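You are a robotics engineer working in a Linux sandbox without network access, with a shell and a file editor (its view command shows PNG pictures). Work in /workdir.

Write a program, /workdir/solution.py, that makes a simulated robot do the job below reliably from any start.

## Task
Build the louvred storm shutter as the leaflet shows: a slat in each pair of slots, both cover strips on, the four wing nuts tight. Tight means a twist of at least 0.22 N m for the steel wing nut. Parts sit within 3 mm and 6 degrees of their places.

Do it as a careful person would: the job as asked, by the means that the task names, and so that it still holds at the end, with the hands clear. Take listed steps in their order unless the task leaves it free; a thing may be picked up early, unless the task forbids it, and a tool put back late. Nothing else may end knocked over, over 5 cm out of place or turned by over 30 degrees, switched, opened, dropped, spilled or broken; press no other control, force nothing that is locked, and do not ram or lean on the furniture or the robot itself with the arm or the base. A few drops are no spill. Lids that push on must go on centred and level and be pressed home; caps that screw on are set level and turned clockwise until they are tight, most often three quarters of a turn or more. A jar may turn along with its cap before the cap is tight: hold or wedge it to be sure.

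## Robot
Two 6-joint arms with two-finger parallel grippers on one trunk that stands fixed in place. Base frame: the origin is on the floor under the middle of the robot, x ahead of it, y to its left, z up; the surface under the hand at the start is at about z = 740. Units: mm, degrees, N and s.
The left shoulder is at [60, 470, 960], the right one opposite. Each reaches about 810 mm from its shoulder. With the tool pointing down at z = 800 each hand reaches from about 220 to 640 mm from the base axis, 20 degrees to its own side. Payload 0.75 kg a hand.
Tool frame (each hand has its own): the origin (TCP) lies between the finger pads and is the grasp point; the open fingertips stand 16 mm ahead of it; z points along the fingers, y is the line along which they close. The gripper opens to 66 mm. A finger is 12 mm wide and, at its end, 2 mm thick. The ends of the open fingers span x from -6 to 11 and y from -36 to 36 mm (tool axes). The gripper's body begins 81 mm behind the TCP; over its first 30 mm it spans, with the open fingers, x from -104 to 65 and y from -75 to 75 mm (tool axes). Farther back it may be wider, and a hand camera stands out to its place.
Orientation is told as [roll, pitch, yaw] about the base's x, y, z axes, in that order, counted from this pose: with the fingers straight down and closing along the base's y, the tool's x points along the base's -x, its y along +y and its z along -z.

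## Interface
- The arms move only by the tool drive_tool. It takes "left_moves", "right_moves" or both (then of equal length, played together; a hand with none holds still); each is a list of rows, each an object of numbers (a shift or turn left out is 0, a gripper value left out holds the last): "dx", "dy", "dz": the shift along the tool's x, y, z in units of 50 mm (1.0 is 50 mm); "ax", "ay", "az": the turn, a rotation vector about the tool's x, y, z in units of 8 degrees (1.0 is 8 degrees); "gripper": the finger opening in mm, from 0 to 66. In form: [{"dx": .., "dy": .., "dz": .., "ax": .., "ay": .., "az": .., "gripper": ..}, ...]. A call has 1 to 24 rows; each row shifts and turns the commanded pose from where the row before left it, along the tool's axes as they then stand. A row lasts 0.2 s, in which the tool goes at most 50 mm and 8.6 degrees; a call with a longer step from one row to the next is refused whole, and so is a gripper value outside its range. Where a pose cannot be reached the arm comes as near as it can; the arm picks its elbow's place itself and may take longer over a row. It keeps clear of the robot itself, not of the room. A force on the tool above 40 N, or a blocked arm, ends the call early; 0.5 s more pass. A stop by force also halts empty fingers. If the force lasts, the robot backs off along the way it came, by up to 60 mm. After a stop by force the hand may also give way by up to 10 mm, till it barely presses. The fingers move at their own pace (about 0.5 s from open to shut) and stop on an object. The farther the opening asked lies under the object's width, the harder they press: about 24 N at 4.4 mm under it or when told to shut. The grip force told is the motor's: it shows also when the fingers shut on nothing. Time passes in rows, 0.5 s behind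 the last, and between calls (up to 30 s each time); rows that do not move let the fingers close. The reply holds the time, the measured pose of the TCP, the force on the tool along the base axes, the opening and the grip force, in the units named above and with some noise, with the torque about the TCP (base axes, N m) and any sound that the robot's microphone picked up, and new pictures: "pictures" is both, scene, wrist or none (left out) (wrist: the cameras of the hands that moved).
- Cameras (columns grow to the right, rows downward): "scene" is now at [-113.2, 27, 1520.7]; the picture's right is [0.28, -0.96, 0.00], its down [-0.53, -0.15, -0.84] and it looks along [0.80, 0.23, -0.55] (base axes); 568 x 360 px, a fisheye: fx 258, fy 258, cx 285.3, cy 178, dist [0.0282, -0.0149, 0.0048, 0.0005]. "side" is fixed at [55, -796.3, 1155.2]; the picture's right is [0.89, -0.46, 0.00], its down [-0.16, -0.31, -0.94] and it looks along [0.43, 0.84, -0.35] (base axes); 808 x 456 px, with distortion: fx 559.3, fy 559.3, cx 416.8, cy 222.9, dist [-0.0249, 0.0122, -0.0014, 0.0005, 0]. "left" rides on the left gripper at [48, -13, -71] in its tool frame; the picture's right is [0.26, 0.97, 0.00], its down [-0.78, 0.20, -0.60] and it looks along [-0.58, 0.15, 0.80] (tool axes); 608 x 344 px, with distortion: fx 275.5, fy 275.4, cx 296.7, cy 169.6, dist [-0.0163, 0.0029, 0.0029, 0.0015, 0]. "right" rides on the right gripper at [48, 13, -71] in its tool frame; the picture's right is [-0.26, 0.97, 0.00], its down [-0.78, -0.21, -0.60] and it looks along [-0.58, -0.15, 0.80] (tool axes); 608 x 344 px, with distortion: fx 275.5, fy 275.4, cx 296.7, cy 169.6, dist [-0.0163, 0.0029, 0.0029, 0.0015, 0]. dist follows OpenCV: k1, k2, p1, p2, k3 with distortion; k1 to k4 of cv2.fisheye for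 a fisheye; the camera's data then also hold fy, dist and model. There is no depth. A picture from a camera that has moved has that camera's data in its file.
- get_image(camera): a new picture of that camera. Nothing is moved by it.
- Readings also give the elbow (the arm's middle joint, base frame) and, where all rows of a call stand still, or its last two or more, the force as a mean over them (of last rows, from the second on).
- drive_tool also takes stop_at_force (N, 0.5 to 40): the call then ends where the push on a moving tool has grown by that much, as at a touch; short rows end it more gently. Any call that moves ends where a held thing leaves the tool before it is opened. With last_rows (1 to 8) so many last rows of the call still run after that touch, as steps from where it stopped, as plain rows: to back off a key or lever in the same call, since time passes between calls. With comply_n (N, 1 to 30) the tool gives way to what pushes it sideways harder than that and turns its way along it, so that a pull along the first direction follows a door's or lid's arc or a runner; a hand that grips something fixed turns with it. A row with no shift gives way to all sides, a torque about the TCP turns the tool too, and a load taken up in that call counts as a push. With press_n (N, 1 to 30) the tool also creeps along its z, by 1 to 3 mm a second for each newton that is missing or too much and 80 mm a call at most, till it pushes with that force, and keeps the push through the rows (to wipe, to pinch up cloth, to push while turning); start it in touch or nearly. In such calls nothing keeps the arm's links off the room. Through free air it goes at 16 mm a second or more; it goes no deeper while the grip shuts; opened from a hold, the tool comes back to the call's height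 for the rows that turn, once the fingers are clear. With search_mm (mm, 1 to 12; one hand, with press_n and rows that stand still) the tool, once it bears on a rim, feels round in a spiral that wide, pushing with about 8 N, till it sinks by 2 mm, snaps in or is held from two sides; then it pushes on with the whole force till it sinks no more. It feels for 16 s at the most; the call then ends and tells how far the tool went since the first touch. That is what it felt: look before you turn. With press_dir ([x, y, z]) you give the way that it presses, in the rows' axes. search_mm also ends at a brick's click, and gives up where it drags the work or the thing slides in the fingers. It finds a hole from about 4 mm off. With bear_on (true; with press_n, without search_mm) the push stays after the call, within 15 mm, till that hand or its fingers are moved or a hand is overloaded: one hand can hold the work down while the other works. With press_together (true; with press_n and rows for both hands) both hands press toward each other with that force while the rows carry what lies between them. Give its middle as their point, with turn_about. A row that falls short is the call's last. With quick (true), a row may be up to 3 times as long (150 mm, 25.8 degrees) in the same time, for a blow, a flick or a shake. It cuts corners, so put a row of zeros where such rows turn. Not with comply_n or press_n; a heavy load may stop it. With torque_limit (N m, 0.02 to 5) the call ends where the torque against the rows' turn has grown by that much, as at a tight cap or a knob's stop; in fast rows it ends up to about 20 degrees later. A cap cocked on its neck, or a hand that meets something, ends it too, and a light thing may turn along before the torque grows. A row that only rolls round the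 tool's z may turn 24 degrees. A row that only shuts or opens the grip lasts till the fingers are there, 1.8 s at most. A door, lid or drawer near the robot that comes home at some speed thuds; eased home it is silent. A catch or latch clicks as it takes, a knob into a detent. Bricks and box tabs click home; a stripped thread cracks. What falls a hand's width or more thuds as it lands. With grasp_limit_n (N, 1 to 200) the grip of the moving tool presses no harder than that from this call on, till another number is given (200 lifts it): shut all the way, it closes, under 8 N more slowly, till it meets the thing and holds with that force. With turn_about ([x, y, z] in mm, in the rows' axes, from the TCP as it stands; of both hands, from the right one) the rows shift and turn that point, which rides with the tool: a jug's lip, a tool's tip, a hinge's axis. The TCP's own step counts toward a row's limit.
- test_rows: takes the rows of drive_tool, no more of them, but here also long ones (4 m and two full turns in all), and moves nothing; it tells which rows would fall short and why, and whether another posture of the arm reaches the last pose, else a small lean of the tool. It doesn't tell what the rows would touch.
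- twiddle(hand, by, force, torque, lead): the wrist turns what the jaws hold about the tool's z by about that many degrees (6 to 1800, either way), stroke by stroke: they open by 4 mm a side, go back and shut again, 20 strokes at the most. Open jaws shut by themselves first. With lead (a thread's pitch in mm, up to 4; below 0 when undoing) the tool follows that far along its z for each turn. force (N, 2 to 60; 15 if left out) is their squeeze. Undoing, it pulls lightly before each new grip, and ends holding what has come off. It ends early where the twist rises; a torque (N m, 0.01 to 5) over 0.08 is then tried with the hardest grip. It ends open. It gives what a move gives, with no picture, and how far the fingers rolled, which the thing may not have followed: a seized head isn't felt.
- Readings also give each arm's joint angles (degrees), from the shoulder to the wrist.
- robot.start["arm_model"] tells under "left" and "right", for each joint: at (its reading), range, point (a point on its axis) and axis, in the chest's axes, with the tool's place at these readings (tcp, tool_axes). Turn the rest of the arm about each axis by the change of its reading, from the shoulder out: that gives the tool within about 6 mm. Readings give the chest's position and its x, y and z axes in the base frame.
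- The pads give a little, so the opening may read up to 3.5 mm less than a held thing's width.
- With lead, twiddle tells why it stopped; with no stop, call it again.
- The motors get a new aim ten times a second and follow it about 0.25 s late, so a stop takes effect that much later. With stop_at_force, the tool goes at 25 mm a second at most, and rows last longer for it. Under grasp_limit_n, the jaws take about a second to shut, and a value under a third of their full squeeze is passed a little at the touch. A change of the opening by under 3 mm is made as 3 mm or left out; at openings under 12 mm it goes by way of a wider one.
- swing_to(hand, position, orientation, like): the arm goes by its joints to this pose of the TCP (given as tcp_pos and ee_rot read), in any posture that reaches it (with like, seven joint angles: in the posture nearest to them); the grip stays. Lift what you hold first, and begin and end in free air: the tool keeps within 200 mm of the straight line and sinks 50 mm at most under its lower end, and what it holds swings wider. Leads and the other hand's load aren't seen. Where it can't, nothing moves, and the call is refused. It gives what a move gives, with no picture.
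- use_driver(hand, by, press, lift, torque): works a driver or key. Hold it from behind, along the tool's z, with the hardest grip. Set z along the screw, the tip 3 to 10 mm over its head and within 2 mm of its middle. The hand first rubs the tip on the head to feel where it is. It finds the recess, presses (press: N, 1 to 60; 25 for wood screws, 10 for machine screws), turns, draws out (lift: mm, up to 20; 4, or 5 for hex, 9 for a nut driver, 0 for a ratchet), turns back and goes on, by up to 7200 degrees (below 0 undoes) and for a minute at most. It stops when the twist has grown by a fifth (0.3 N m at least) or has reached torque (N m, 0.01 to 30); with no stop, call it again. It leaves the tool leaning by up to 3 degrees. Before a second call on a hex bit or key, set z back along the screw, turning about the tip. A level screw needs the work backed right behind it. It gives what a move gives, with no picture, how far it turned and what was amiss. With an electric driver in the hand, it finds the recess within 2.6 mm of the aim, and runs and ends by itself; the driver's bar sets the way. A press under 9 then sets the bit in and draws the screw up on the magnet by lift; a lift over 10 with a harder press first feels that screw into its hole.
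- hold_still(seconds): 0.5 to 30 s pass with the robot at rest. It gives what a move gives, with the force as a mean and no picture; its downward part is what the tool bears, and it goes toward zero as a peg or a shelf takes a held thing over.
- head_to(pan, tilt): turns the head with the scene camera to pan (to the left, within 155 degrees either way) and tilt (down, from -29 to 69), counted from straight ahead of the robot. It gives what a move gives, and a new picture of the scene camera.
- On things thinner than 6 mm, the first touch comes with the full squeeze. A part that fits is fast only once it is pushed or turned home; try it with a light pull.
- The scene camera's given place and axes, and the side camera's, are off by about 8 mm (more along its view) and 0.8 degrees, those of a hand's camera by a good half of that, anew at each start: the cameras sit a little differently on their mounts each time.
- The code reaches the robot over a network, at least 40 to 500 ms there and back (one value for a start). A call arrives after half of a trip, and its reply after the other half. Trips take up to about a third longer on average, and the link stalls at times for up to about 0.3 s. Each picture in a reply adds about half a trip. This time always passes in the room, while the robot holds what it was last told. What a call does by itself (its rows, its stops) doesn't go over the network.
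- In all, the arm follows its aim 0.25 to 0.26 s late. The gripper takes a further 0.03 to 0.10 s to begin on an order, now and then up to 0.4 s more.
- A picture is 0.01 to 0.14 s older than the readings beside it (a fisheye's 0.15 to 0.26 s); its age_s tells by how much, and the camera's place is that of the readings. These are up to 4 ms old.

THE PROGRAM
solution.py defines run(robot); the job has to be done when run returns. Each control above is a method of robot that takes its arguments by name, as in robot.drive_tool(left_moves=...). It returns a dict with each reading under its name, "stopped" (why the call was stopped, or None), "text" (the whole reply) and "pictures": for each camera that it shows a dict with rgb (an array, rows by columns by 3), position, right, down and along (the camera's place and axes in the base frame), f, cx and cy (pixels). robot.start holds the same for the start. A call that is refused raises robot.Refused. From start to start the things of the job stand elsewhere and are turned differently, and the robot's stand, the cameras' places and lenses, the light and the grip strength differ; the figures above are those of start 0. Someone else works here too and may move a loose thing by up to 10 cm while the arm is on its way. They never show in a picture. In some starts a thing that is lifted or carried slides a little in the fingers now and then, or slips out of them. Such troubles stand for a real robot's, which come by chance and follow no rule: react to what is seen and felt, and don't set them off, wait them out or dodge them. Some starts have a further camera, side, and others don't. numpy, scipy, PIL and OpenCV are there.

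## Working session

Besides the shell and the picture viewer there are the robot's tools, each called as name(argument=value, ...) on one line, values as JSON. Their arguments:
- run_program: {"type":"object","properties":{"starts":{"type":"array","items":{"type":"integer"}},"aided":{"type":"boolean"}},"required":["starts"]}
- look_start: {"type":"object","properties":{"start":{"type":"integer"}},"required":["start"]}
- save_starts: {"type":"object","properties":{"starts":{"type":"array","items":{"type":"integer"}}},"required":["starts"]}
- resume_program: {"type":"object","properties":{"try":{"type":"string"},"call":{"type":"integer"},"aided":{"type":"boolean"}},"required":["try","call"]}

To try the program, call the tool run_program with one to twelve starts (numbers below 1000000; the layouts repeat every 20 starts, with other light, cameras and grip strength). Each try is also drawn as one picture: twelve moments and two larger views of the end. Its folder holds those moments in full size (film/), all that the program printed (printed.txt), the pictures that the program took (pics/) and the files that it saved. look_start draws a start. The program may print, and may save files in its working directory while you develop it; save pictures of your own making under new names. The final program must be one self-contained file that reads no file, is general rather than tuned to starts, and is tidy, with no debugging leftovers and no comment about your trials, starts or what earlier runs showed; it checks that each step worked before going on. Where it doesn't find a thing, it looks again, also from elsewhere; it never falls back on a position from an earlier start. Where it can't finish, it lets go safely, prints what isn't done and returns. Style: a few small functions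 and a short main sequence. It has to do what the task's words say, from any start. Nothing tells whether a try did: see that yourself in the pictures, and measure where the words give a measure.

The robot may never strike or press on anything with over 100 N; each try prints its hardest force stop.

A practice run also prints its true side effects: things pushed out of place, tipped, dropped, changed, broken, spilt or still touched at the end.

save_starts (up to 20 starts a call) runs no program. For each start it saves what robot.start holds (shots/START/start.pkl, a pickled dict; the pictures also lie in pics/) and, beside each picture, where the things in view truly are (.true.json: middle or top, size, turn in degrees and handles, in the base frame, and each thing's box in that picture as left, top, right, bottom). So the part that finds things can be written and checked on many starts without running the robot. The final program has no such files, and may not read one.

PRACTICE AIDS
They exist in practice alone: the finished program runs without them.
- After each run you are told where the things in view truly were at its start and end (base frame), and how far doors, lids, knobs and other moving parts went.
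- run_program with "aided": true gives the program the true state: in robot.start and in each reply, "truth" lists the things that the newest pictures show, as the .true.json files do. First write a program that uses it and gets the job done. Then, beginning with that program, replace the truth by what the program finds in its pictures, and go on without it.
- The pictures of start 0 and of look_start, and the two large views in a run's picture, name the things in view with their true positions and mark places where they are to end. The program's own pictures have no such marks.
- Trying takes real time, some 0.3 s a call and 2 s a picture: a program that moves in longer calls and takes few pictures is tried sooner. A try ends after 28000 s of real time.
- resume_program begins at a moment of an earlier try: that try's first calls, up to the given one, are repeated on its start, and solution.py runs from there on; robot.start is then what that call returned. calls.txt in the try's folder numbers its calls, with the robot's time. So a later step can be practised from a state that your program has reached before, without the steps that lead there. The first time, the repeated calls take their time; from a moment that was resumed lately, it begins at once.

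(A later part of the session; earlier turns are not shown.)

```bash
cd /workdir; cat src/c_vision.py
```

```text
# ---------------------------------------------------------------- pictures

# A fitted pose; how many edge points bear it out, their share along the part's worse axis and in all; how firmly they fix it.
Fit = namedtuple("Fit", "pose hits share overall information")
Match = namedtuple("Match", "points indices pixels normals weights")


class View:
    """A picture, with the pose of its camera in the world."""

    def __init__(self, picture, pose):
        self.lens, self.pose = picture, pose
        self.rgb = cv2.GaussianBlur(picture["rgb"].astype(np.float32), (0, 0), 0.7)
        self.height, self.width = self.rgb.shape[:2]
        soft = cv2.GaussianBlur(self.rgb, (0, 0), 1.2)
        most, least = soft.max(2), soft.min(2)
        black = ((most < 85) & (most - least < 0.3 * most + 2)).astype(np.uint8)
        block = np.ones((5, 5))
        self.covered = cv2.dilate(cv2.morphologyEx(black, cv2.MORPH_OPEN, block), block)

    def moved(self, by):
        view = copy.copy(self)
        view.pose = by @ self.pose
        return view

    def project(self, points):
        """Pixels of world points; what lies far out of view lands outside the picture."""
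        p, lens, k = apply(inv(self.pose), points), self.lens, self.lens["dist"]
        x, y = (p[..., i] / np.maximum(p[..., 2], 1e-3) for i in (0, 1))
        r2 = x * x + y * y + 1e-12
        if lens["model"] == "fisheye":
            t = np.arctan(np.sqrt(r2))
            gain = t * (1 + k[0] * t**2 + k[1] * t**4 + k[2] * t**6 + k[3] * t**8) / np.sqrt(r2)
            u, v = x * gain, y * gain
        else:
            near = r2 < 4
            r2 = np.minimum(r2, 4)
            gain = 1 + k[0] * r2 + k[1] * r2**2 + k[4] * r2**3
            u = x * gain + near * (2 * k[2] * x * y + k[3] * (r2 + 2 * x * x))
            v = y * gain + near * (2 * k[3] * x * y + k[2] * (r2 + 2 * y * y))
        return np.stack([u * lens["f"] + lens["cx"], v * lens["fy"] + lens["cy"]], -1).clip(-5e3, 5e3)

    def inside(self, pixels, margin=3):
        return np.all((pixels > margin) & (pixels < np.array([self.width, self.height]) - 1 - margin), -1)

    def shows(self, point):
        pixel = self.project(point)
        return self.inside(pixel) and not self.covered[int(pixel[1]), int(pixel[0])]

    def outline(self, things, scale=1.0):
        """The shape of things, each a pose and its boxes, in the picture shrunk by scale."""
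        mask = np.zeros((round(self.height * scale), round(self.width * scale)), np.uint8)
        for pose, boxes in things:
            for low, high in boxes:
                points = apply(pose, grid(low, high, 10))
                local = apply(inv(self.pose), points)
                points = points[(local[:, 2] > 3) & (abs(local[:, :2]).max(1) < 2 * local[:, 2])]
                if len(points) > 2:
                    corners = np.round(((self.project(points) + 0.5) * scale - 0.5) * 16).astype(np.int32)
                    cv2.fillConvexPoly(mask, cv2.convexHull(corners), 1, cv2.LINE_8, 4)
        return mask

    def against_table(self):
        """How much bluer and how much brighter than the brown table each pixel is, as logarithms."""
        red, green, blue = np.moveaxis(np.log(self.rgb + 5), 2, 0)
        brown = (self.covered == 0) & (blue < red - 0.2) & (green < red - 0.15)
        return [image - (np.median(image[brown]) if brown.any() else 0) for image in (blue - red, green)]


def sample(image, pixels):
    u, v = pixels[..., 0].astype(np.float32), pixels[..., 1].astype(np.float32)
    return cv2.remap(image, u, v, cv2.INTER_LINEAR, borderMode=cv2.BORDER_REPLICATE)


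def told_pose(picture):
    """The camera's pose in the base frame, as the picture tells it."""
    u, _, vt = np.linalg.svd(np.c_[picture["right"], picture["down"], picture["along"]])
    pose = shift(*picture["position"])
    pose[:3, :3] = u @ vt
    return pose


def hidden(eye, points, boxes):
    """Which points a box (low corner, high corner) hides from the eye."""
    ray = points - eye + 1e-9
    low, high = np.moveaxis(np.array(boxes, float), 1, 0)[:, :, None]
    a, b = (low + 0.8 - eye) / ray, (high - 0.8 - eye) / ray
    enter, leave = np.minimum(a, b).max(2), np.maximum(a, b).min(2)
    return ((enter < leave) & (enter < 1) & (enter > 0)).any(0)


class Model:
    """A part as points on its edges, each with the edge's direction and the normals of its two faces.
    The radius rounds the edges; on a part with shine, an edge of the wrong colour still counts that much."""

    def __init__(self, edges, boxes, colour, step=4, radius=0, shine=0):
        rows = []
        for a, b, *normals in np.array(edges, float):
            length = norm(b - a)
            count = max(1, round(length / step))
            trim = min(2.0, 0.3 * length) / length
            parts = np.linspace(trim, 1 - trim, count) if count > 1 else [0.5]
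            rows += [[a + (b - a) * t, (b - a) / length, *unit(np.array(normals))] for t in parts]
        self.points, self.along, self.first, self.second = np.moveaxis(np.array(rows), 1, 0)
        self.crosswise = abs(self.along[:, 0]) < 0.7
        self.boxes, self.colour, self.radius, self.shine = boxes, np.array(colour, np.float32), radius, shine

    def visible(self, view, pose, screens=()):
        """Which edge points are in view, where they show on the part, and the direction that leads into their brighter face."""
        eye = apply(inv(pose), view.pose[:3, 3])
        sight = unit(eye - self.points)
        facing = np.array([(sight * n).sum(1) for n in (self.first, self.second)])
        points = self.points + self.radius * (unit(abs(facing[1:].T) * self.first + abs(facing[:1].T) * self.second) - self.first - self.second)
        world = apply(pose, points)
        seen = (facing.max(0) > 0.1) & view.inside(view.project(world))
        for screen_pose, boxes in [(pose, self.boxes), *screens]:
            seen[seen] = ~hidden(apply(inv(screen_pose), view.pose[:3, 3]), apply(inv(screen_pose), world[seen]), boxes)
        light = np.where(facing > 0.03, [self.first @ pose[2, :3], self.second @ pose[2, :3]], -9)
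        seen &= abs(light[0] - light[1]) > 0.3
        first_wins = (light[0] > light[1])[:, None]
        own, other = np.where(first_wins, self.first, self.second), np.where(first_wins, self.second, self.first)
        return seen, points, own * (own * other).sum(1, keepdims=True) - other

    def insight(self, eye):
        """How much each edge point moves across the line of sight as the part shifts and turns, mm for mm."""
        sight = eye - self.points
        across = np.cross(sight, self.along) / np.square(sight).sum(1, keepdims=True)
        levers = np.sqrt(np.square(self.points).mean(0).sum() - np.square(self.points).mean(0))
        return np.c_[across, np.cross(self.points, across) / levers]

    def match(self, view, pose, reach, screens=()):
        """The edge points in view, each with its index and the pixel, normal and weight of an edge within reach pixels."""
        seen, points, inward = self.visible(view, pose, screens)
        points = points[seen]
        if not len(points):
            return Match(points, np.zeros(0, int), points[:, :2], points[:, :2], np.zeros(0))
        pixels = view.project(apply(pose, points))
        along = unit(view.project(apply(pose, points + 0.3 * self.along[seen])) - pixels)
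        normal = along[:, ::-1] * [-1, 1]
        normal *= np.sign(((view.project(apply(pose, points + 0.3 * inward[seen])) - pixels) * normal).sum(1))[:, None]
        steps = np.arange(-reach - 1, reach + 1.01, 0.5)
        line = pixels[:, None] + steps[:, None] * normal[:, None]
        profile = sum(sample(view.rgb, line + k * along[:, None]) for k in (-1, 0, 1)) / 3
        slope, steps = profile[:, 2:] - profile[:, :-2], steps[1:-1]
        strength = np.clip(6 * slope @ self.colour, self.shine * norm(slope, axis=2), norm(slope, axis=2))
        covered = sample(view.covered, line)[:, 1:-1] > 0
        peak = (strength >= np.roll(strength, 1, 1)) & (strength > np.roll(strength, -1, 1)) & (strength > 3) & ~covered
        peak[:, [0, -1]] = False
        score = np.sqrt(strength) * peak * np.exp(-0.5 * (steps / reach) ** 2)
        row, best = np.arange(len(points)), score.argmax(1).clip(1, len(steps) - 2)
        a, b, c = (strength[row, best + k] for k in (-1, 0, 1))
        offset = steps[best] + 0.5 * np.clip(0.5 * (a - c) / np.minimum(a - 2 * b + c, -1e-6), -0.5, 0.5)
        weight, free = np.minimum(b / 12, 1) * (score[row, best] > 0), ~covered[:, len(steps) // 2]
        return Match(points[free], np.flatnonzero(seen)[free], (pixels + offset[:, None] * normal)[free], normal[free], weight[free])

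    def fit(self, views, pose, spread, reaches=(12, 8, 5, 3, 2.5), screens=(), about=np.eye(4), nudge=np.zeros(6)):
        """The pose that lays the edges on the pictures; spread is how far each freedom of the frame about may be off."""
        prior, moved = 1 / np.square(np.asarray(spread, float) + 1e-4), twist(nudge)
        start, back = pose @ about, inv(about)
        for reach in reaches:
            matches = [self.match(view, start @ moved @ back, reach, screens) for view in views]
            index, weight = np.concatenate([m.indices for m in matches]), np.concatenate([m.weights for m in matches])

            def misfit(by):
                return np.concatenate([((v.project(apply(start @ by @ back, m.points)) - m.pixels) * m.normals).sum(1) for v, m in zip(views, matches)])

            error = misfit(moved)
            slopes = np.stack([(misfit(moved @ twist(0.01 * e)) - error) / 0.01 for e in np.eye(6)], 1)
            for _ in range(3):
                weighted = slopes.T * weight / (1 + (4 * error / reach) ** 2) ** 2
                information = weighted @ slopes
                pull = weighted @ error + prior * untwist(moved)
                moved = moved @ twist(-np.linalg.solve(information + np.diag(prior), pull))
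                error = misfit(moved)
        pixels_per_mm = max(view.lens["f"] / norm(view.pose[:3, 3] - pose[:3, 3]) for view in views)
        hit, crosswise = (abs(error) < 0.8 + 0.5 * pixels_per_mm) & (weight > 0), self.crosswise[index]
        share = min(hit[crosswise == way].sum() / max((crosswise == way).sum(), 10) for way in set(self.crosswise))
        return Fit(start @ moved @ back, hit.sum(), share, hit.sum() / max(len(hit), 20), information)

    def search(self, views, pose, spread, tries=12, **options):
        """The best of fits that begin here and there within the spread."""
        nudges = np.random.default_rng(0).normal(size=(tries, 6)) * spread
        best = self.fit(views, pose, spread, **options)
        for nudge in nudges:
            if best.share > 0.88:
                break
            best = max(best, self.fit(views, pose, spread, nudge=nudge, **options), key=lambda fit: fit.hits * (fit.share + 0.2))
        return best


def mosaic(views, images, low, high, z, step):
    """Images of the views laid on the level plane z, rows along x and columns along y; near views count most."""
    x, y = np.meshgrid(np.arange(low[0], high[0], step), np.arange(low[1], high[1], step), indexing="ij")
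    places, total, weights = np.stack([x, y, np.full(x.shape, z)], -1), 0, 1e-6
    for view, image in zip(views, images):
        pixels = view.project(places)
        weight = view.inside(pixels, 0) * (sample(view.covered, pixels) == 0) * (300 / norm(places - view.pose[:3, 3], axis=2)) ** 4
        total, weights = total + weight * sample(np.float32(image), pixels), weights + weight
    return np.float32(total / weights)


def best_places(image, template, angles):
    """The peaks (score, row and column, angle) at which the template covers the image, the best first."""
    size, best, turned = int(np.hypot(*template.shape)) | 1, np.full(image.shape, -1e9), np.zeros(image.shape)
    for angle in angles:
        matrix = cv2.getRotationMatrix2D(((template.shape[1] - 1) / 2, (template.shape[0] - 1) / 2), float(angle), 1)
        matrix[:, 2] += (size - np.array(template.shape[::-1])) / 2
        cover = cv2.filter2D(image, -1, cv2.warpAffine(template, matrix, (size, size)), borderType=cv2.BORDER_CONSTANT)
        turned[cover > best] = angle
        best = np.maximum(best, cover)
    peaks = np.argwhere(best >= cv2.dilate(best, np.ones((13, 13))))
    found = [(best[tuple(p)] / template.clip(0).sum(), p, turned[tuple(p)]) for p in peaks]
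    return sorted(found, key=lambda peak: -peak[0])
```

```bash
cd /workdir; cat src/d_arm.py src/e_calib.py
```

```text
# ---------------------------------------------------------------- the arms

UPPER_ARM, UPPER_ARM_SET, FOREARM, HAND = 305.85, 11.22, 300.05, 199.7
LOWEST, HIGHEST = np.array([-120, -60, 23, -150, 16, -172]), np.array([120, 69.5, 165, 150, 121, 172])
HAND_BODY = [((-22, -76, -102), (22, 76, -72)), ((20, -25, -94), (66, 25, -66)),
             ((-110, -24, -155), (-30, 24, -92)), ((-38, -32, -230), (25, 32, -100))]
BODY_POINTS = cloud(HAND_BODY)
FOREARM_BOX = ((-35, -35, -FOREARM), (35, 35, 20))
STAND = [((-300, -480, -220), (132, 480, -122)), ((-80, -80, -122), (80, 80, 60)),
         ((-300, 300, -122), (30, 640, 800)), ((-300, -640, -122), (30, -300, 800))]
FINGERTIP = DOWN @ shift(-3.5, 0, -16)
CRUISE = 100


def finger_boxes(opening, solid=True):
    """The tapering fingers as a stack of boxes, or as the cross-sections at which these begin."""
    depths, boxes = (16, 16, 12, 8, 4, 0, -5, -12, -25, -40, -55, -72), []
    for front, back in zip(depths, depths[1:]):
        low, high, thick = (np.interp(-back, (-16, 12, 40, 72), v) for v in ((-1.5, -12, -23, -33), (8.5, 16, 24, 33), (2, 15, 27, 27)))
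        boxes += [((low, y, back), (high, y + thick, front if solid else back)) for y in (opening / 2, -opening / 2 - thick)]
    return boxes


@functools.lru_cache(None)
def finger_points(opening):
    return cloud(finger_boxes(opening, False), 12)


def forward(q):
    """The tool's pose, seen from the shoulder, at six joint angles."""
    elbow = turn(q[0] * Z) @ turn((q[1] + UPPER_ARM_SET) * Y) @ shift(z=UPPER_ARM)
    wrist = elbow @ turn((q[2] - UPPER_ARM_SET) * Y) @ shift(z=FOREARM)
    return wrist @ turn(q[3] * Z) @ turn(q[4] * Y) @ turn(q[5] * Z) @ shift(z=HAND)


def inverse(pose):
    """The joint angles, elbow up, for a pose seen from the shoulder; the arm stretches where it is too short."""
    wrist = pose[:3, 3] - HAND * pose[:3, 2]
    d = norm(wrist)
    slope = np.degrees(np.arccos(wrist[2] / d))
    upper = slope - np.degrees(np.arccos(min(1, (UPPER_ARM**2 + d * d - FOREARM**2) / (2 * UPPER_ARM * d))))
    fore = slope + np.degrees(np.arccos(min(1, (FOREARM**2 + d * d - UPPER_ARM**2) / (2 * FOREARM * d))))
    r = (turn(heading(wrist) * Z) @ turn(fore * Y)).T @ pose
    return np.array([heading(wrist), upper - UPPER_ARM_SET, fore - upper + UPPER_ARM_SET,
                     heading(r[:2, 2]), np.degrees(np.arccos(np.clip(r[2, 2], -1, 1))), heading((-r[2, 0], r[2, 1]))])


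def allowed(q, beyond=0):
    """A posture within the joints' limits; an elbow that is too straight bends so that the hand keeps its height and lean."""
    return np.clip(q + max(0, LOWEST[2] - beyond - q[2]) * np.array([0, -0.5, 1, 0, -0.5, 0]), LOWEST - beyond, HIGHEST + beyond)


def sag(q):
    """How far the arm's weight bends each joint from its command."""
    angles = np.radians([q[1] + UPPER_ARM_SET, q[1] + q[2], q[3], q[4]])
    (upper, fore, roll, pitch), cosine = np.sin(angles), np.cos(angles)
    return np.array([0, 1.06 * upper + 0.52 * fore, 0.7 * fore, -0.45 * roll * pitch * fore,
                     0.4 * (cosine[2] * cosine[3] * fore + pitch * cosine[1]), 0])


def drag(q):
    """How far friction makes each joint trail its command."""
    return np.array([0.33, 0.28 + 0.36 * sag(q)[1], 0.38, 0.17, 0.15, 0.23])


class Arm:
    """One arm, commanded by joint angles. Its true pose is the reading corrected by base, zero and mount."""

    def __init__(self, robot, name):
        self.robot, self.name = robot, name
        self.side = 1 if name == "left" else -1
        self.shoulder = shift(60, 470 * self.side, 960)
        self.base, self.zero = self.shoulder, np.zeros(6)
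        self.other, self.load, self.held, self.leaflet = None, None, None, BEHIND_THE_FRAME
        self.read(robot.start)
        self.lens = View(robot.start["pictures"][name], None)
        self.mount = inv(self.shoulder @ forward(self.q)) @ told_pose(self.lens.lens)
        self.command = self.q - sag(self.q)
        self.rest_posture = np.array([20 * self.side, -25, 105, 0, 95, 0.0])

    def read(self, reply):
        self.reply = reply
        roll, pitch, yaw = reply[self.name + "_ee_rot"]
        told = shift(*reply[self.name + "_tcp_pos"]) @ turn(yaw * Z) @ turn(pitch * Y) @ turn(roll * X) @ DOWN
        self.q = inverse(inv(self.shoulder) @ told)
        self.opening, self.grip_force = reply[self.name + "_opening"], reply[self.name + "_grip_force"]
        self.force = np.array(reply[self.name + "_contact_force"])
        self.torque = reply[self.name + "_moment"][2]
        if self.load:
            self.load.pose = self.pose @ self.held

    def take_in(self, reply):
        """Reads both arms, and notices a part that has left the fingers."""
        for arm in (self, self.other):
            arm.read(reply)
        for arm in (self, self.other):
            if arm.load and arm.opening < 1:
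                name, arm.load = arm.load.kind.name, None
                note("DROP", name, arm.name, arm.pose[:3, 3])
                raise Failed(f"the {name} has slipped out of the fingers")

    def pose_at(self, q):
        return self.base @ forward(q + self.zero)

    def joints_for(self, pose):
        return inverse(inv(self.base) @ pose) - self.zero

    @property
    def pose(self):
        return self.pose_at(self.q)

    def slack(self, pose):
        """The degrees left to the nearest joint limit at this pose; below zero it is out of reach."""
        q = self.joints_for(pose)
        return min((q - LOWEST).min(), (HIGHEST - q).min())

    def send(self, commands, gripper=None, **options):
        """Plays joint commands, one to a row. A torque_limit ends them early, and so does a nut that turns in the fingers."""
        poses = [forward(c) for c in [self.command, *commands]]
        steps = [untwist(inv(a) @ b) / np.repeat([50, 8], 3) for a, b in zip(poses, poses[1:])]
        rows = [dict(zip(("dx", "dy", "dz", "ax", "ay", "az"), step.tolist())) for step in steps]
        if gripper is not None:
            rows[0]["gripper"] = float(gripper)
        for i in range(0, len(rows), 24):
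            reply = self.robot.drive_tool(**{self.name + "_moves": rows[i:i + 24]}, **options)
            trouble = reply["stopped"] or ("as far as the arm can" in reply["text"] and "it cannot go on")
            self.read(reply)
            self.command = self.q - sag(self.q) if trouble else commands[:i + 24][-1]
            self.take_in(reply)
            if trouble and not self.load and ("torque" in trouble or "held thing" in trouble):
                return
            if trouble:
                note("SHORT", self.name, self.reply["text"][self.reply["text"].find("as far as") - 60:][:200])
                raise Failed(f"the {self.name} arm is stopped: {trouble}")

    def follow(self, path, **options):
        """Runs through joint angles, each commanded ahead by the sag and the friction that it will meet."""
        rows, before, last = [], self.q, self.command
        for q in (allowed(q, 2) for q in path):
            command = q - sag(q) + drag(q) * np.tanh((q - before) / 0.05)
            for count in itertools.count(1):
                part = np.linspace(last, command, count + 1)
                steps = np.array([untwist(inv(forward(a)) @ forward(b)) for a, b in zip(part, part[1:])])
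                if norm(steps[:, :3], axis=1).max() < 48 and norm(steps[:, 3:], axis=1).max() < 8.4:
                    break
            rows, before, last = [*rows, *part[1:]], q, command
        self.send(rows, **options)

    def line(self, *poses, step=10):
        """Goes straight from pose to pose, by step mm a row."""
        path = []
        for start, end in zip([self.pose, *poses], poses):
            way = untwist(inv(start) @ end)
            count = int(max(norm(way[:3]) / step, norm(way[3:]) / min(step, 8))) + 1
            path += [self.joints_for(between(start, end, (i + 1) / count)) for i in range(count)]
        self.follow(path)

    def nudge(self, by):
        """Shifts the command, so that the hand pushes or pulls a little more."""
        self.send([self.joints_for(shift(*by) @ self.pose_at(self.command))])

    def miss(self, pose, points, ahead=np.zeros(3)):
        """How far these points of the tool are from where they would be at a pose; the way ahead counts less."""
        errors = apply(self.pose, points) - apply(pose, points)
        return norm(errors - 0.7 * np.outer(errors @ ahead, ahead), axis=1).max()

    def settle(self, pose, tolerance, points=((0, 0, 12),), ahead=np.zeros(3), tries=14):
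        """Nudges each joint across its friction until these points of the tool are within tolerance."""
        target, boost = self.joints_for(pose), np.zeros(6)
        for _ in range(tries):
            if self.miss(pose, points, ahead) < tolerance:
                return True
            before, error = self.q, target - self.q
            way, active = np.sign(error), abs(error) > [0.06, 0.06, 0.1, 0.15, 0.15, 0.15]
            self.send([np.where(active, target + (drag(target) + boost) * way, before) - sag(target)])
            moved = active & ((self.q - before) * way > 0.1)
            self.command = self.command + 0.5 * moved * (self.q - sag(target) + drag(target) * way - self.command)
            boost = np.where(active & ~moved, boost + 0.1, 0)
        return self.miss(pose, points, ahead) < tolerance

    def grip(self, opening, **options):
        self.send([self.command] * 2, gripper=opening, **options)
        return self.opening

    def open(self):
        if self.opening < 60:
            self.grip(66)

    def rest(self):
        self.take_in(self.robot.hold_still(seconds=0.5))

    def look(self):
        self.rest()
        view = View(self.robot.get_image(camera=self.name)["pictures"][self.name], self.pose @ self.mount)
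        view.covered &= cv2.dilate(view.outline([(self.pose, finger_boxes(self.opening)), *self.other.shape()]), np.ones((17, 17)))
        return view

    def forearm(self, q):
        return self.pose_at(q) @ inv(turn(q[3] * Z) @ turn(q[4] * Y) @ turn(q[5] * Z) @ shift(z=HAND))

    def forearm_points(self, q):
        return apply(self.forearm(q), cloud([FOREARM_BOX], 70))

    def shape(self):
        """The hand and the forearm as they stand."""
        return [(self.pose, HAND_BODY + finger_boxes(self.opening)), (self.forearm(self.q), [FOREARM_BOX])]

    def points(self, pose):
        """Points of the hand, and of what it holds, with the tool at this pose."""
        load = [apply(self.held, self.load.kind.cloud)] if self.load else []
        return apply(pose, np.concatenate([BODY_POINTS, finger_points(round(self.opening)), *load]))

    def tall_things(self):
        load = [(self.other.load.pose, self.other.load.kind.boxes)] if self.other.load else []
        return [self.leaflet, (self.base, STAND), (self.other.base, STAND), *self.other.shape(), *load]

    def room(self, q, things):
        """The arm's distance from these things in this posture; none unless it is above all that lies on the table."""
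        points = self.points(self.pose_at(q))
        return gap(np.r_[points, self.forearm_points(q)], things) if points[:, 2].min() > CRUISE - 10 else 0

    def raised(self, pose):
        """The posture at, or straight above, this pose in which the hand may travel."""
        q = allowed(self.joints_for(shift(z=max(0, CRUISE - self.points(pose)[:, 2].min())) @ pose))
        while self.points(self.pose_at(q))[:, 2].min() < CRUISE - 1 and q[1] > LOWEST[1]:
            q[1] -= 0.5
        return q

    def route(self, start, goal):
        """Postures by way of which the hand gets freely from one to the other."""
        things, random = self.tall_things(), np.random.default_rng(0)
        least = np.clip(min(self.room(start, things), self.room(goal, things)) - 1, 3, 18)
        for trial in range(300):
            vias = [start + (goal - start) * part for part in np.sort(random.uniform(0, 1, min(trial, 1 + trial % 2)))]
            vias = [(q + min(1, trial / 30) * random.normal((0, -15, -5, 0, 0, 0), (12, 10, 15, 15, 15, 5)) - (0, 6, 0, 0, 0, 0)).clip(LOWEST, HIGHEST) for q in vias]
            legs = [np.linspace(a, b, int(abs(b - a).max() / 3) + 3)[1:] for a, b in zip([start, *vias], [*vias, goal])]
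            if all(self.room(q, things) > (18 if trial < 100 else least) for q in random.permutation(np.concatenate(legs)[:-1])):
                return [*vias, goal]
        raise Failed(f"the {self.name} arm finds no free way")

    def travel(self, pose):
        """Goes up, over and down to a pose; an empty other hand gets out of the way first."""
        if not self.other.load and pose is not None:
            self.other.park()
        if not self.load and self.grip_force > 5 and self.opening > 1:
            self.grip(min(66, self.opening + 12))
        start = self.raised(self.pose)
        if abs(start - self.q).max() > 1:
            self.line(self.pose_at(start), step=15)
        for q in self.route(start, self.rest_posture if pose is None else self.raised(pose)):
            self.follow([q])
        if pose is not None and self.points(pose)[:, 2].min() < CRUISE:
            self.line(pose, step=15)

    def park(self):
        if abs(self.q - self.rest_posture).max() > 5:
            self.travel(None)


# ---------------------------------------------------------------- calibration on the frame

FRAME = Model(frame_edges(), FRAME_BARS, TEAL)
FREE = (50, 50, 50, 10, 10, 10)


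def is_teal(rgb):
    return (rgb @ np.float32(TEAL) > 0.25 * rgb[..., 1] + 2).astype(np.float32)


def find_frame(robot):
    """A view of the head camera, and the frame's pose in the base frame that it shows."""
    for pan, tilt in ((0, 52), (20, 60), (-20, 42)):
        picture = robot.head_to(pan=pan, tilt=tilt)["pictures"]["scene"]
        view = View(picture, told_pose(picture))
        low, step = np.array([100, -600]), 4
        teal = mosaic([view], [is_teal(view.rgb)], low, (900, 600), TABLE + 30, step)
        ring = np.ones((252 // step, 368 // step), np.float32)
        ring[12:-12, 10:-10] = -0.3
        score, middle, yaw = best_places(teal, ring, range(-40, 41, 2))[0]
        if score > 0.5:
            rough = shift(*(low + step * middle), TABLE) @ turn(yaw * Z)
            return view, FRAME.fit([view], rough, (20, 20, 0, 0, 0, 3), (4, 3, 2, 2)).pose
    raise Failed("the frame is not to be seen")


def find_leaflet(view, frame):
    """The room that the leaflet takes up."""
    low, step = frame[:2, 3] + (140, -400), 4
    pale = mosaic([view], [np.sign(view.against_table()[0] - 0.16) * (1 - is_teal(view.rgb))], low, low + (200, 800), TABLE, step)
    foot = np.pad(np.ones((3, 416 // step), np.float32), ((3, 0), (4, 4)), constant_values=-1)
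    score, middle, yaw = best_places(pale, foot, range(-24, 25))[0]
    pose = inv(frame) @ shift(*(low + step * middle), TABLE) @ turn(yaw * Z)
    note("leaflet", untwist(pose)[[0, 1, 5]], score)
    return (pose, LEAFLET_BOXES) if score > 0.7 else BEHIND_THE_FRAME


def frame_in(view):
    """The frame's fit in a hand camera's picture whose pose may be several degrees off."""
    small = cv2.resize(view.rgb, None, fx=0.25, fy=0.25, interpolation=cv2.INTER_AREA)
    free = cv2.resize(view.covered, small.shape[1::-1], interpolation=cv2.INTER_NEAREST) == 0
    teal, best = np.pad((2 * is_teal(small) - 1) * free, 12), (-np.inf, None)
    for roll in (-6, -3, 0, 3, 6):
        rolled = view.pose @ turn(roll * Z) @ inv(view.pose)
        _, score, _, place = cv2.minMaxLoc(cv2.matchTemplate(teal, np.float32(view.outline([(rolled, FRAME_BARS)], 0.25)), cv2.TM_CCORR))
        if score > best[0]:
            pan, tilt = np.degrees((np.array(place) - 12) * 3.6 / view.lens["f"])
            best = (score, view.pose @ turn((-tilt, pan, 0)) @ inv(view.pose) @ rolled)
    return FRAME.fit([view], best[1], FREE, (14, 10, 7, 5, 3, 2.5, 2.5))


def calibration_postures(arm, count):
    """Postures, as unlike each other as can be, in which the hand's camera has a good view of the frame."""
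    random, lens, things, found = np.random.default_rng(0), arm.lens, arm.tall_things(), []
    while len(found) < 120:
        roll, pitch, yaw = random.uniform((-50, -35, -130), (50, 40, 130))
        pose = shift(*random.uniform((-260, -300, 130), (20, 300, 270))) @ turn(yaw * Z) @ turn(pitch * Y) @ turn(roll * X) @ DOWN
        lens.pose = pose @ arm.mount
        if arm.slack(pose) > 6 and lens.pose[2, 3] > 170 and arm.room(arm.joints_for(pose), things) > 35:
            pixels = lens.project(FRAME.points[::8])
            if (lens.inside(pixels) & (sample(lens.covered, pixels[None])[0] == 0)).mean() > 0.5:
                found.append(arm.joints_for(pose))
    found = np.array(found)
    scaled, chosen = found / found.std(0), [0]
    while len(chosen) < count:
        chosen.append(norm(scaled[:, None] - scaled[chosen], axis=2).min(1).argmax())
    rest, order = [found[i] for i in chosen], [arm.q]
    while rest:
        order.append(rest.pop(int(np.argmin([abs(q - order[-1]).max() for q in rest]))))
    return order[1:]


def solve_calibration(arm, sightings, base, mount):
    """Fits the arm's base, joint zeros and camera mount to sightings (joints, view, fit); returns their misfits."""
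    spread = np.repeat([20, 2, 3, 4, 0.5], [3, 3, 6, 3, 3])
    floor = np.diag(np.repeat([0.3, 0.05], 3) ** 2)
    cameras = [inv(fit.pose) @ view.pose for _, view, fit in sightings]
    weights = []
    for camera, (_, _, fit) in zip(cameras, sightings):
        carry = np.stack([untwist(inv(camera) @ twist(1e-3 * e) @ camera) * 1e3 for e in np.eye(6)], 1)
        doubt = carry @ inv(fit.information + 1e-4 * np.eye(6)) @ carry.T
        weights.append(np.linalg.cholesky(inv(doubt + floor)).T)

    def misfit(x):
        arm.base, arm.zero, arm.mount = base @ twist(x[:6]), x[6:12], mount @ twist(x[12:])
        errors = [w @ untwist(inv(arm.pose_at(s[0]) @ arm.mount) @ camera) for s, camera, w in zip(sightings, cameras, weights)]
        return np.concatenate([*errors, x / spread])

    solution = least_squares(misfit, np.zeros(18), loss="soft_l1", x_scale=spread, ftol=1e-4)
    return norm(misfit(solution.x)[:-18].reshape(-1, 6), axis=1)


def calibrate(arm):
    """Finds where the hand truly is, from views of the frame in many postures."""
    base, mount, shots = arm.base, arm.mount, []
    for q in calibration_postures(arm, 16):
        arm.travel(arm.pose_at(q))
        view = arm.look()
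        shots.append((arm.q, view))
    for sight in (frame_in, frame_in, lambda view: FRAME.fit([view], np.eye(4), FREE, (4, 2.5, 2))):
        sightings = [(q, view, sight(view)) for q, view in shots]
        good = [s for s in sightings if s[2].share > 0.5 and s[2].hits > 100]
        if len(good) < 3:
            raise Failed(f"the {arm.name} hand's camera does not find the frame")
        misfits = solve_calibration(arm, good, base, mount)
        for q, view in shots:
            view.pose = arm.pose_at(q) @ arm.mount
        note("calib", arm.name, len(good), np.median(misfits), misfits.max())
    note(arm.zero, untwist(inv(base) @ arm.base), untwist(inv(mount) @ arm.mount))
    if np.median(misfits) > 4 or len(good) < 8:
        raise Failed(f"the {arm.name} arm's views of the frame do not agree")
```

```bash
cd /workdir; cat src/f_bench.py
```

```text
# ---------------------------------------------------------------- the kinds of part, and the ways to hold them


class Grip:
    """The tool's pose on a part, which it reaches along the part's z, and the width that the fingers meet.
    Where the shutting fingers turn the part, hold is the pose that results."""

    def __init__(self, pose, width, spare, cost, hold=None):
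        self.pose, self.width, self.opening, self.cost = pose, width, width + spare, cost
        self.hold = pose if hold is None else hold


class Kind(Model):
    """A kind of part; each of its rests is a pose in which it may lie, with the height at which it shows."""

    def __init__(self, name, edges, boxes, colour, grips, rests, **looks):
        super().__init__(edges, boxes, colour, **looks)
        self.name, self.rests, self.cloud, self.length = name, rests, cloud(boxes), np.ptp(self.points[:, 0])
        roomy = [grip for grip in grips if gap(apply(grip.pose, BODY_POINTS), [(np.eye(4), boxes)]) > 6]
        self.grips = sorted(roomy, key=lambda grip: grip.cost)

    def apart(self, pose, other):
        return norm(apply(pose, self.cloud) - apply(other, self.cloud), axis=1).max()


def leaning_grips(place, offsets, leans, width, spare, cost=0):
    """Grips whose fingertips end at the level of place, moved along its x and leaning about its y."""
    return [Grip(place @ shift(offset, 0, 5 * abs(np.sin(np.radians(lean)))) @ turn(flip * Z) @ turn(lean * Y) @ FINGERTIP, width, spare,
                 cost + abs(offset) / 25 + abs(lean) / 12 + (lean < 0))
            for offset in offsets for lean in leans for flip in (0, 180)]


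def wing_grips():
    """Grips on the faces of one wing. Those that are skewed or lean over the barrel serve to fetch a nut from an awkward place."""
    grips = []
    for wing, lean, flip in itertools.product((0, 180), range(-35, 50, 7), (0, 180)):
        inner_corner = shift(-2.5, 0, 9) if lean < 0 else shift(-3 - lean / 21, 0, 3 + lean / 6.3)
        place, tool = turn(wing * Z) @ shift(15), inner_corner @ turn(lean * Y) @ shift(5) @ turn(flip * Z) @ FINGERTIP
        for skew in both_ways(16, 32):
            cost = abs(lean) / 12 + 12 * (lean < 0) + (skew and 10 + abs(skew) / 10)
            grips.append(Grip(place @ turn(skew * Z) @ tool, 3.5, 10 + abs(skew) / 7, cost, place @ tool))
    return grips


def both_ways(*values):
    return [0, *values, *(-value for value in values)]


SLAT_BOX = ((-98.8, -3.5, -24), (98.8, 3.5, 24))
SLAT = Kind("slat", box_edges(*SLAT_BOX), [SLAT_BOX], WHITE,
            leaning_grips(shift(z=7), both_ways(20, 40, 60, 75), both_ways(10, 20, 30, 38), 7, 10), [(shift(z=32), 56)], step=3, radius=1.6)
STRIP = Kind("cover strip", strip_edges(), [((-184, -18, 0), (184, 18, 12))], YELLOW,
             leaning_grips(shift(z=2.5), both_ways(25, 50, 75), both_ways(12, 24, 33, 41), 36, 12), [(shift(), 12)])
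NUT = Kind("wing nut", nut_edges(), NUT_BOXES, STEEL,
           wing_grips() + leaning_grips(turn(90 * Z) @ shift(z=7), [0], both_ways(14, 28, 42), 38, 12, 14), [(shift(), 13)], step=2, shine=0.6)
COUNTS = {SLAT: 8, STRIP: 2, NUT: 4}
COVER_BOXES = [((x - 18, -184, FRAME_TOP), (x + 18, 184, STRIP_TOP)) for x in STRIPS]
COVERS = Model(sum([box_edges(*box) for box in COVER_BOXES] + [ring_edges(np.r_[stud, STUD_TOP], 4) for stud in STUDS], []),
               COVER_BOXES + FRAME_BARS, YELLOW, shine=0.5)


class Part:
    def __init__(self, kind, pose):
        self.kind, self.pose = kind, pose


# ---------------------------------------------------------------- the bench


def stencil(kind, rest, step):
    """A part seen from above, with a border that counts against it."""
    corners = [apply(rest, box)[:, :2] for box in kind.boxes]
    cells = grid(*np.outer((-1, 1), (np.abs(corners).max((0, 1)) // step + 5) * step), step)
    shape = np.any([((cells >= box.min(0)) & (cells <= box.max(0))).all(1) for box in corners], 0)
    shape = shape.reshape(len(set(cells[:, 0])), -1).astype(np.float32)
    border = cv2.dilate(shape, np.ones((9, 9))) - cv2.dilate(shape, np.ones((3, 3)))
    return shape - border * shape.sum() / border.sum() * (2.5 if kind is NUT else 1)


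def colour_of(kind, view):
    """How much each pixel looks like this kind of part."""
    blue, bright = view.against_table()
    grey = (blue > 0.22) & (blue < 1.1)
    looks = {SLAT: grey * np.exp(bright).clip(0, 2.2) / 2, STRIP: blue < -0.45, NUT: grey & (bright > -0.4)}[kind]
    return (looks * (view.covered == 0)).astype(np.float32)


class Bench:
    """The arms, the frame, the loose parts and those that are built in."""

    def __init__(self, robot):
        self.arms = self.left, self.right = Arm(robot, "left"), Arm(robot, "right")
        self.left.other, self.right.other = self.right, self.left
        self.frame, self.loose, self.built = np.eye(4), [], []

    def things(self, but=None):
        """All that is known to lie on the table."""
        parts = [(part.pose, part.kind.boxes) for part in self.loose if part is not but]
        return parts + [(self.frame @ part.pose, part.kind.boxes) for part in self.built if part is not but] + [(self.frame, FRAME_BARS)]

    def suits(self, arm, pose, opening, but=None, room=6):
        """Whether the arm reaches this pose and the hand has room there; the fingertips need less of it."""
        if arm.slack(pose) < 1.5:
            return False
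        studs = [((x - 9, y - 9, 0), (x + 9, y + 9, STUD_TOP)) for x, y in STUDS]
        things = self.things(but) + [arm.leaflet, (arm.base, STAND)]
        points = finger_points(round(opening))
        body, fingers, roots = apply(pose, BODY_POINTS), apply(pose, points), apply(pose, points[points[:, 2] < -12])
        return (body[:, 2].min() > 10 and fingers[:, 2].min() > 0.5 and gap(fingers, things) > 1
                and gap(body, things + [(self.frame, studs)]) > 8 and gap(roots, things) > room)

    def screens(self, arm, but=None):
        """What may hide a thing from this hand's camera."""
        return self.things(but) + arm.other.shape()

    def viewpoint(self, arm, part, before, slant):
        """The pose of the tool from which its camera adds most to what the views before tell of a part's pose."""
        lens, kind, screens, found = arm.lens, part.kind, self.screens(arm, part), []

        def insight(view, seen):
            rows = kind.insight(apply(inv(part.pose), view.pose[:3, 3]))[seen]
            return rows.T @ rows

        def worth(seen):
            return 1 / np.trace(inv(known + insight(lens, seen)))

        known = sum((insight(view, kind.visible(view, part.pose, screens)[0]) for view in before), 1e-6 * np.eye(6))
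        for _ in range(20000):
            way, tilt, far, roll, nod, pan = RANDOM.uniform((-180, 0, 130, -180, -22, -15), (180, slant, 260 + kind.length, 180, 8, 15))
            lens.pose = shift(*part.pose[:3, 3]) @ turn(way * Z) @ turn(tilt * Y) @ shift(z=far) @ DOWN @ turn(roll * Z) @ turn((nod, pan, 0))
            tool = lens.pose @ inv(arm.mount)
            if arm.slack(tool) > 4 and all(norm((lens.pose - view.pose)[:3, 3]) > 90 for view in before):
                seen = kind.visible(lens, part.pose)[0] & lens.inside(lens.project(apply(part.pose, kind.points)), 40)
                found.append((worth(seen), 1 - abs(arm.joints_for(tool) - arm.q).max() / 600, seen, tool))
            if len(found) > 400:
                break
        things = self.things() + [(part.pose, kind.boxes), arm.leaflet, (arm.base, STAND)] + (arm.other.shape() if arm.other.load else [])
        best, choice = 0, None
        for most, ease, seen, tool in sorted(found, key=lambda item: -item[0]):
            points, lens.pose = np.r_[arm.points(tool), arm.forearm_points(arm.joints_for(tool))], tool @ arm.mount
            if most * ease > best and points[:, 2].min() > 40 and gap(points, things) > 45:
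                value = ease * worth(seen & kind.visible(lens, part.pose, screens + [(tool, finger_boxes(54))])[0])
                if value > best:
                    best, choice = value, tool
        if choice is None:
            raise Failed(f"the {arm.name} hand finds no place to look from")
        return choice

    def view(self, arm, part, before=(), slant=70):
        arm.open()
        arm.travel(self.viewpoint(arm, part, before, slant))
        return arm.look()

    def follow_frame(self, arm, views):
        """The frame has a little play between its corner blocks; this finds where it now lies, by its cover strips once both are on."""
        covered = sum(part.kind is STRIP for part in self.built) == 2
        parts = [Part(part.kind, self.frame @ part.pose) for part in self.built if not (covered and part.kind is STRIP)]
        parts += self.loose + [arm.other.load] * bool(arm.other.load)
        screens = [(part.pose, np.add(part.kind.boxes, [[-3], [3]]) if part.kind is STRIP else part.kind.boxes) for part in parts]
        model, reaches = (COVERS, (8, 5, 3, 2)) if covered else (FRAME, (4, 2.5, 2))
        level = shift(*self.frame[:2, 3]) @ turn(heading(self.frame[:2, 0]) * Z)
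        fit = model.fit(views, level, (1, 1, 0.3, 0.05, 0.05, 0.3), reaches, screens + arm.other.shape())
        note("frame", covered, untwist(fit.pose), fit.hits, fit.share, fit.overall)
        if (fit.overall if covered else fit.share) > 0.4:
            self.frame = fit.pose

    def nearer_arm(self, pose):
        return min(self.arms, key=lambda arm: norm(arm.base[:2, 3] - pose[:2, 3]))

    def sweep(self):
        """Pictures of the whole table."""
        views = []
        for arm in self.arms:
            for out, pitch, headings in ((290, 25, range(-62, 39, 25)), (470, 12, range(24, -73, -24))):
                for angle in headings:
                    place = shift(*arm.base[:2, 3], 250) @ turn(angle * arm.side * Z) @ shift(out)
                    arm.travel(place @ turn(pitch * Y) @ DOWN)
                    arm.open()
                    views.append(arm.look())
        return views

    def detect(self, views, kind):
        """The parts of this kind that the pictures show, the surest first."""
        low, high, step = np.array([max(self.left.base[0, 3] + 100, -290), -650]), (400, 630), 2
        colours, found = [colour_of(kind, view) for view in views], []
        taken = self.things() + [self.left.leaflet]
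        for rest, height in kind.rests:
            peaks = best_places(mosaic(views, colours, low, high, height, step), stencil(kind, rest, step), range(-90, 90, 15 if kind is NUT else 2))
            peaks = [(score, shift(*(low + step * cell)) @ turn(yaw * Z) @ rest) for score, cell, yaw in peaks if score > 0.15]
            for score, pose in [peak for peak in peaks if gap(peak[1][None, :3, 3], taken) > 5][:20]:
                near = sorted(views, key=lambda view: (not view.shows(pose[:3, 3]), norm(view.pose[:3, 3] - pose[:3, 3])))[:4]
                fit = kind.fit(near, pose, (9, 9, 0, 0, 0, 8), (5, 3, 2.5, 2), self.things(), about=inv(rest))
                found.append((score * fit.share, fit.pose))
        parts = []
        for sureness, pose in sorted(found, key=lambda item: -item[0]):
            if sureness > 0.22 and all(norm(pose[:3, 3] - part.pose[:3, 3]) > 15 for part in parts):
                parts.append(Part(kind, pose))
        return parts

    def survey(self):
        views, self.loose = self.sweep(), []
        for kind, count in COUNTS.items():
            self.loose += self.detect(views, kind)[:count - sum(part.kind is kind for part in self.built)]
```

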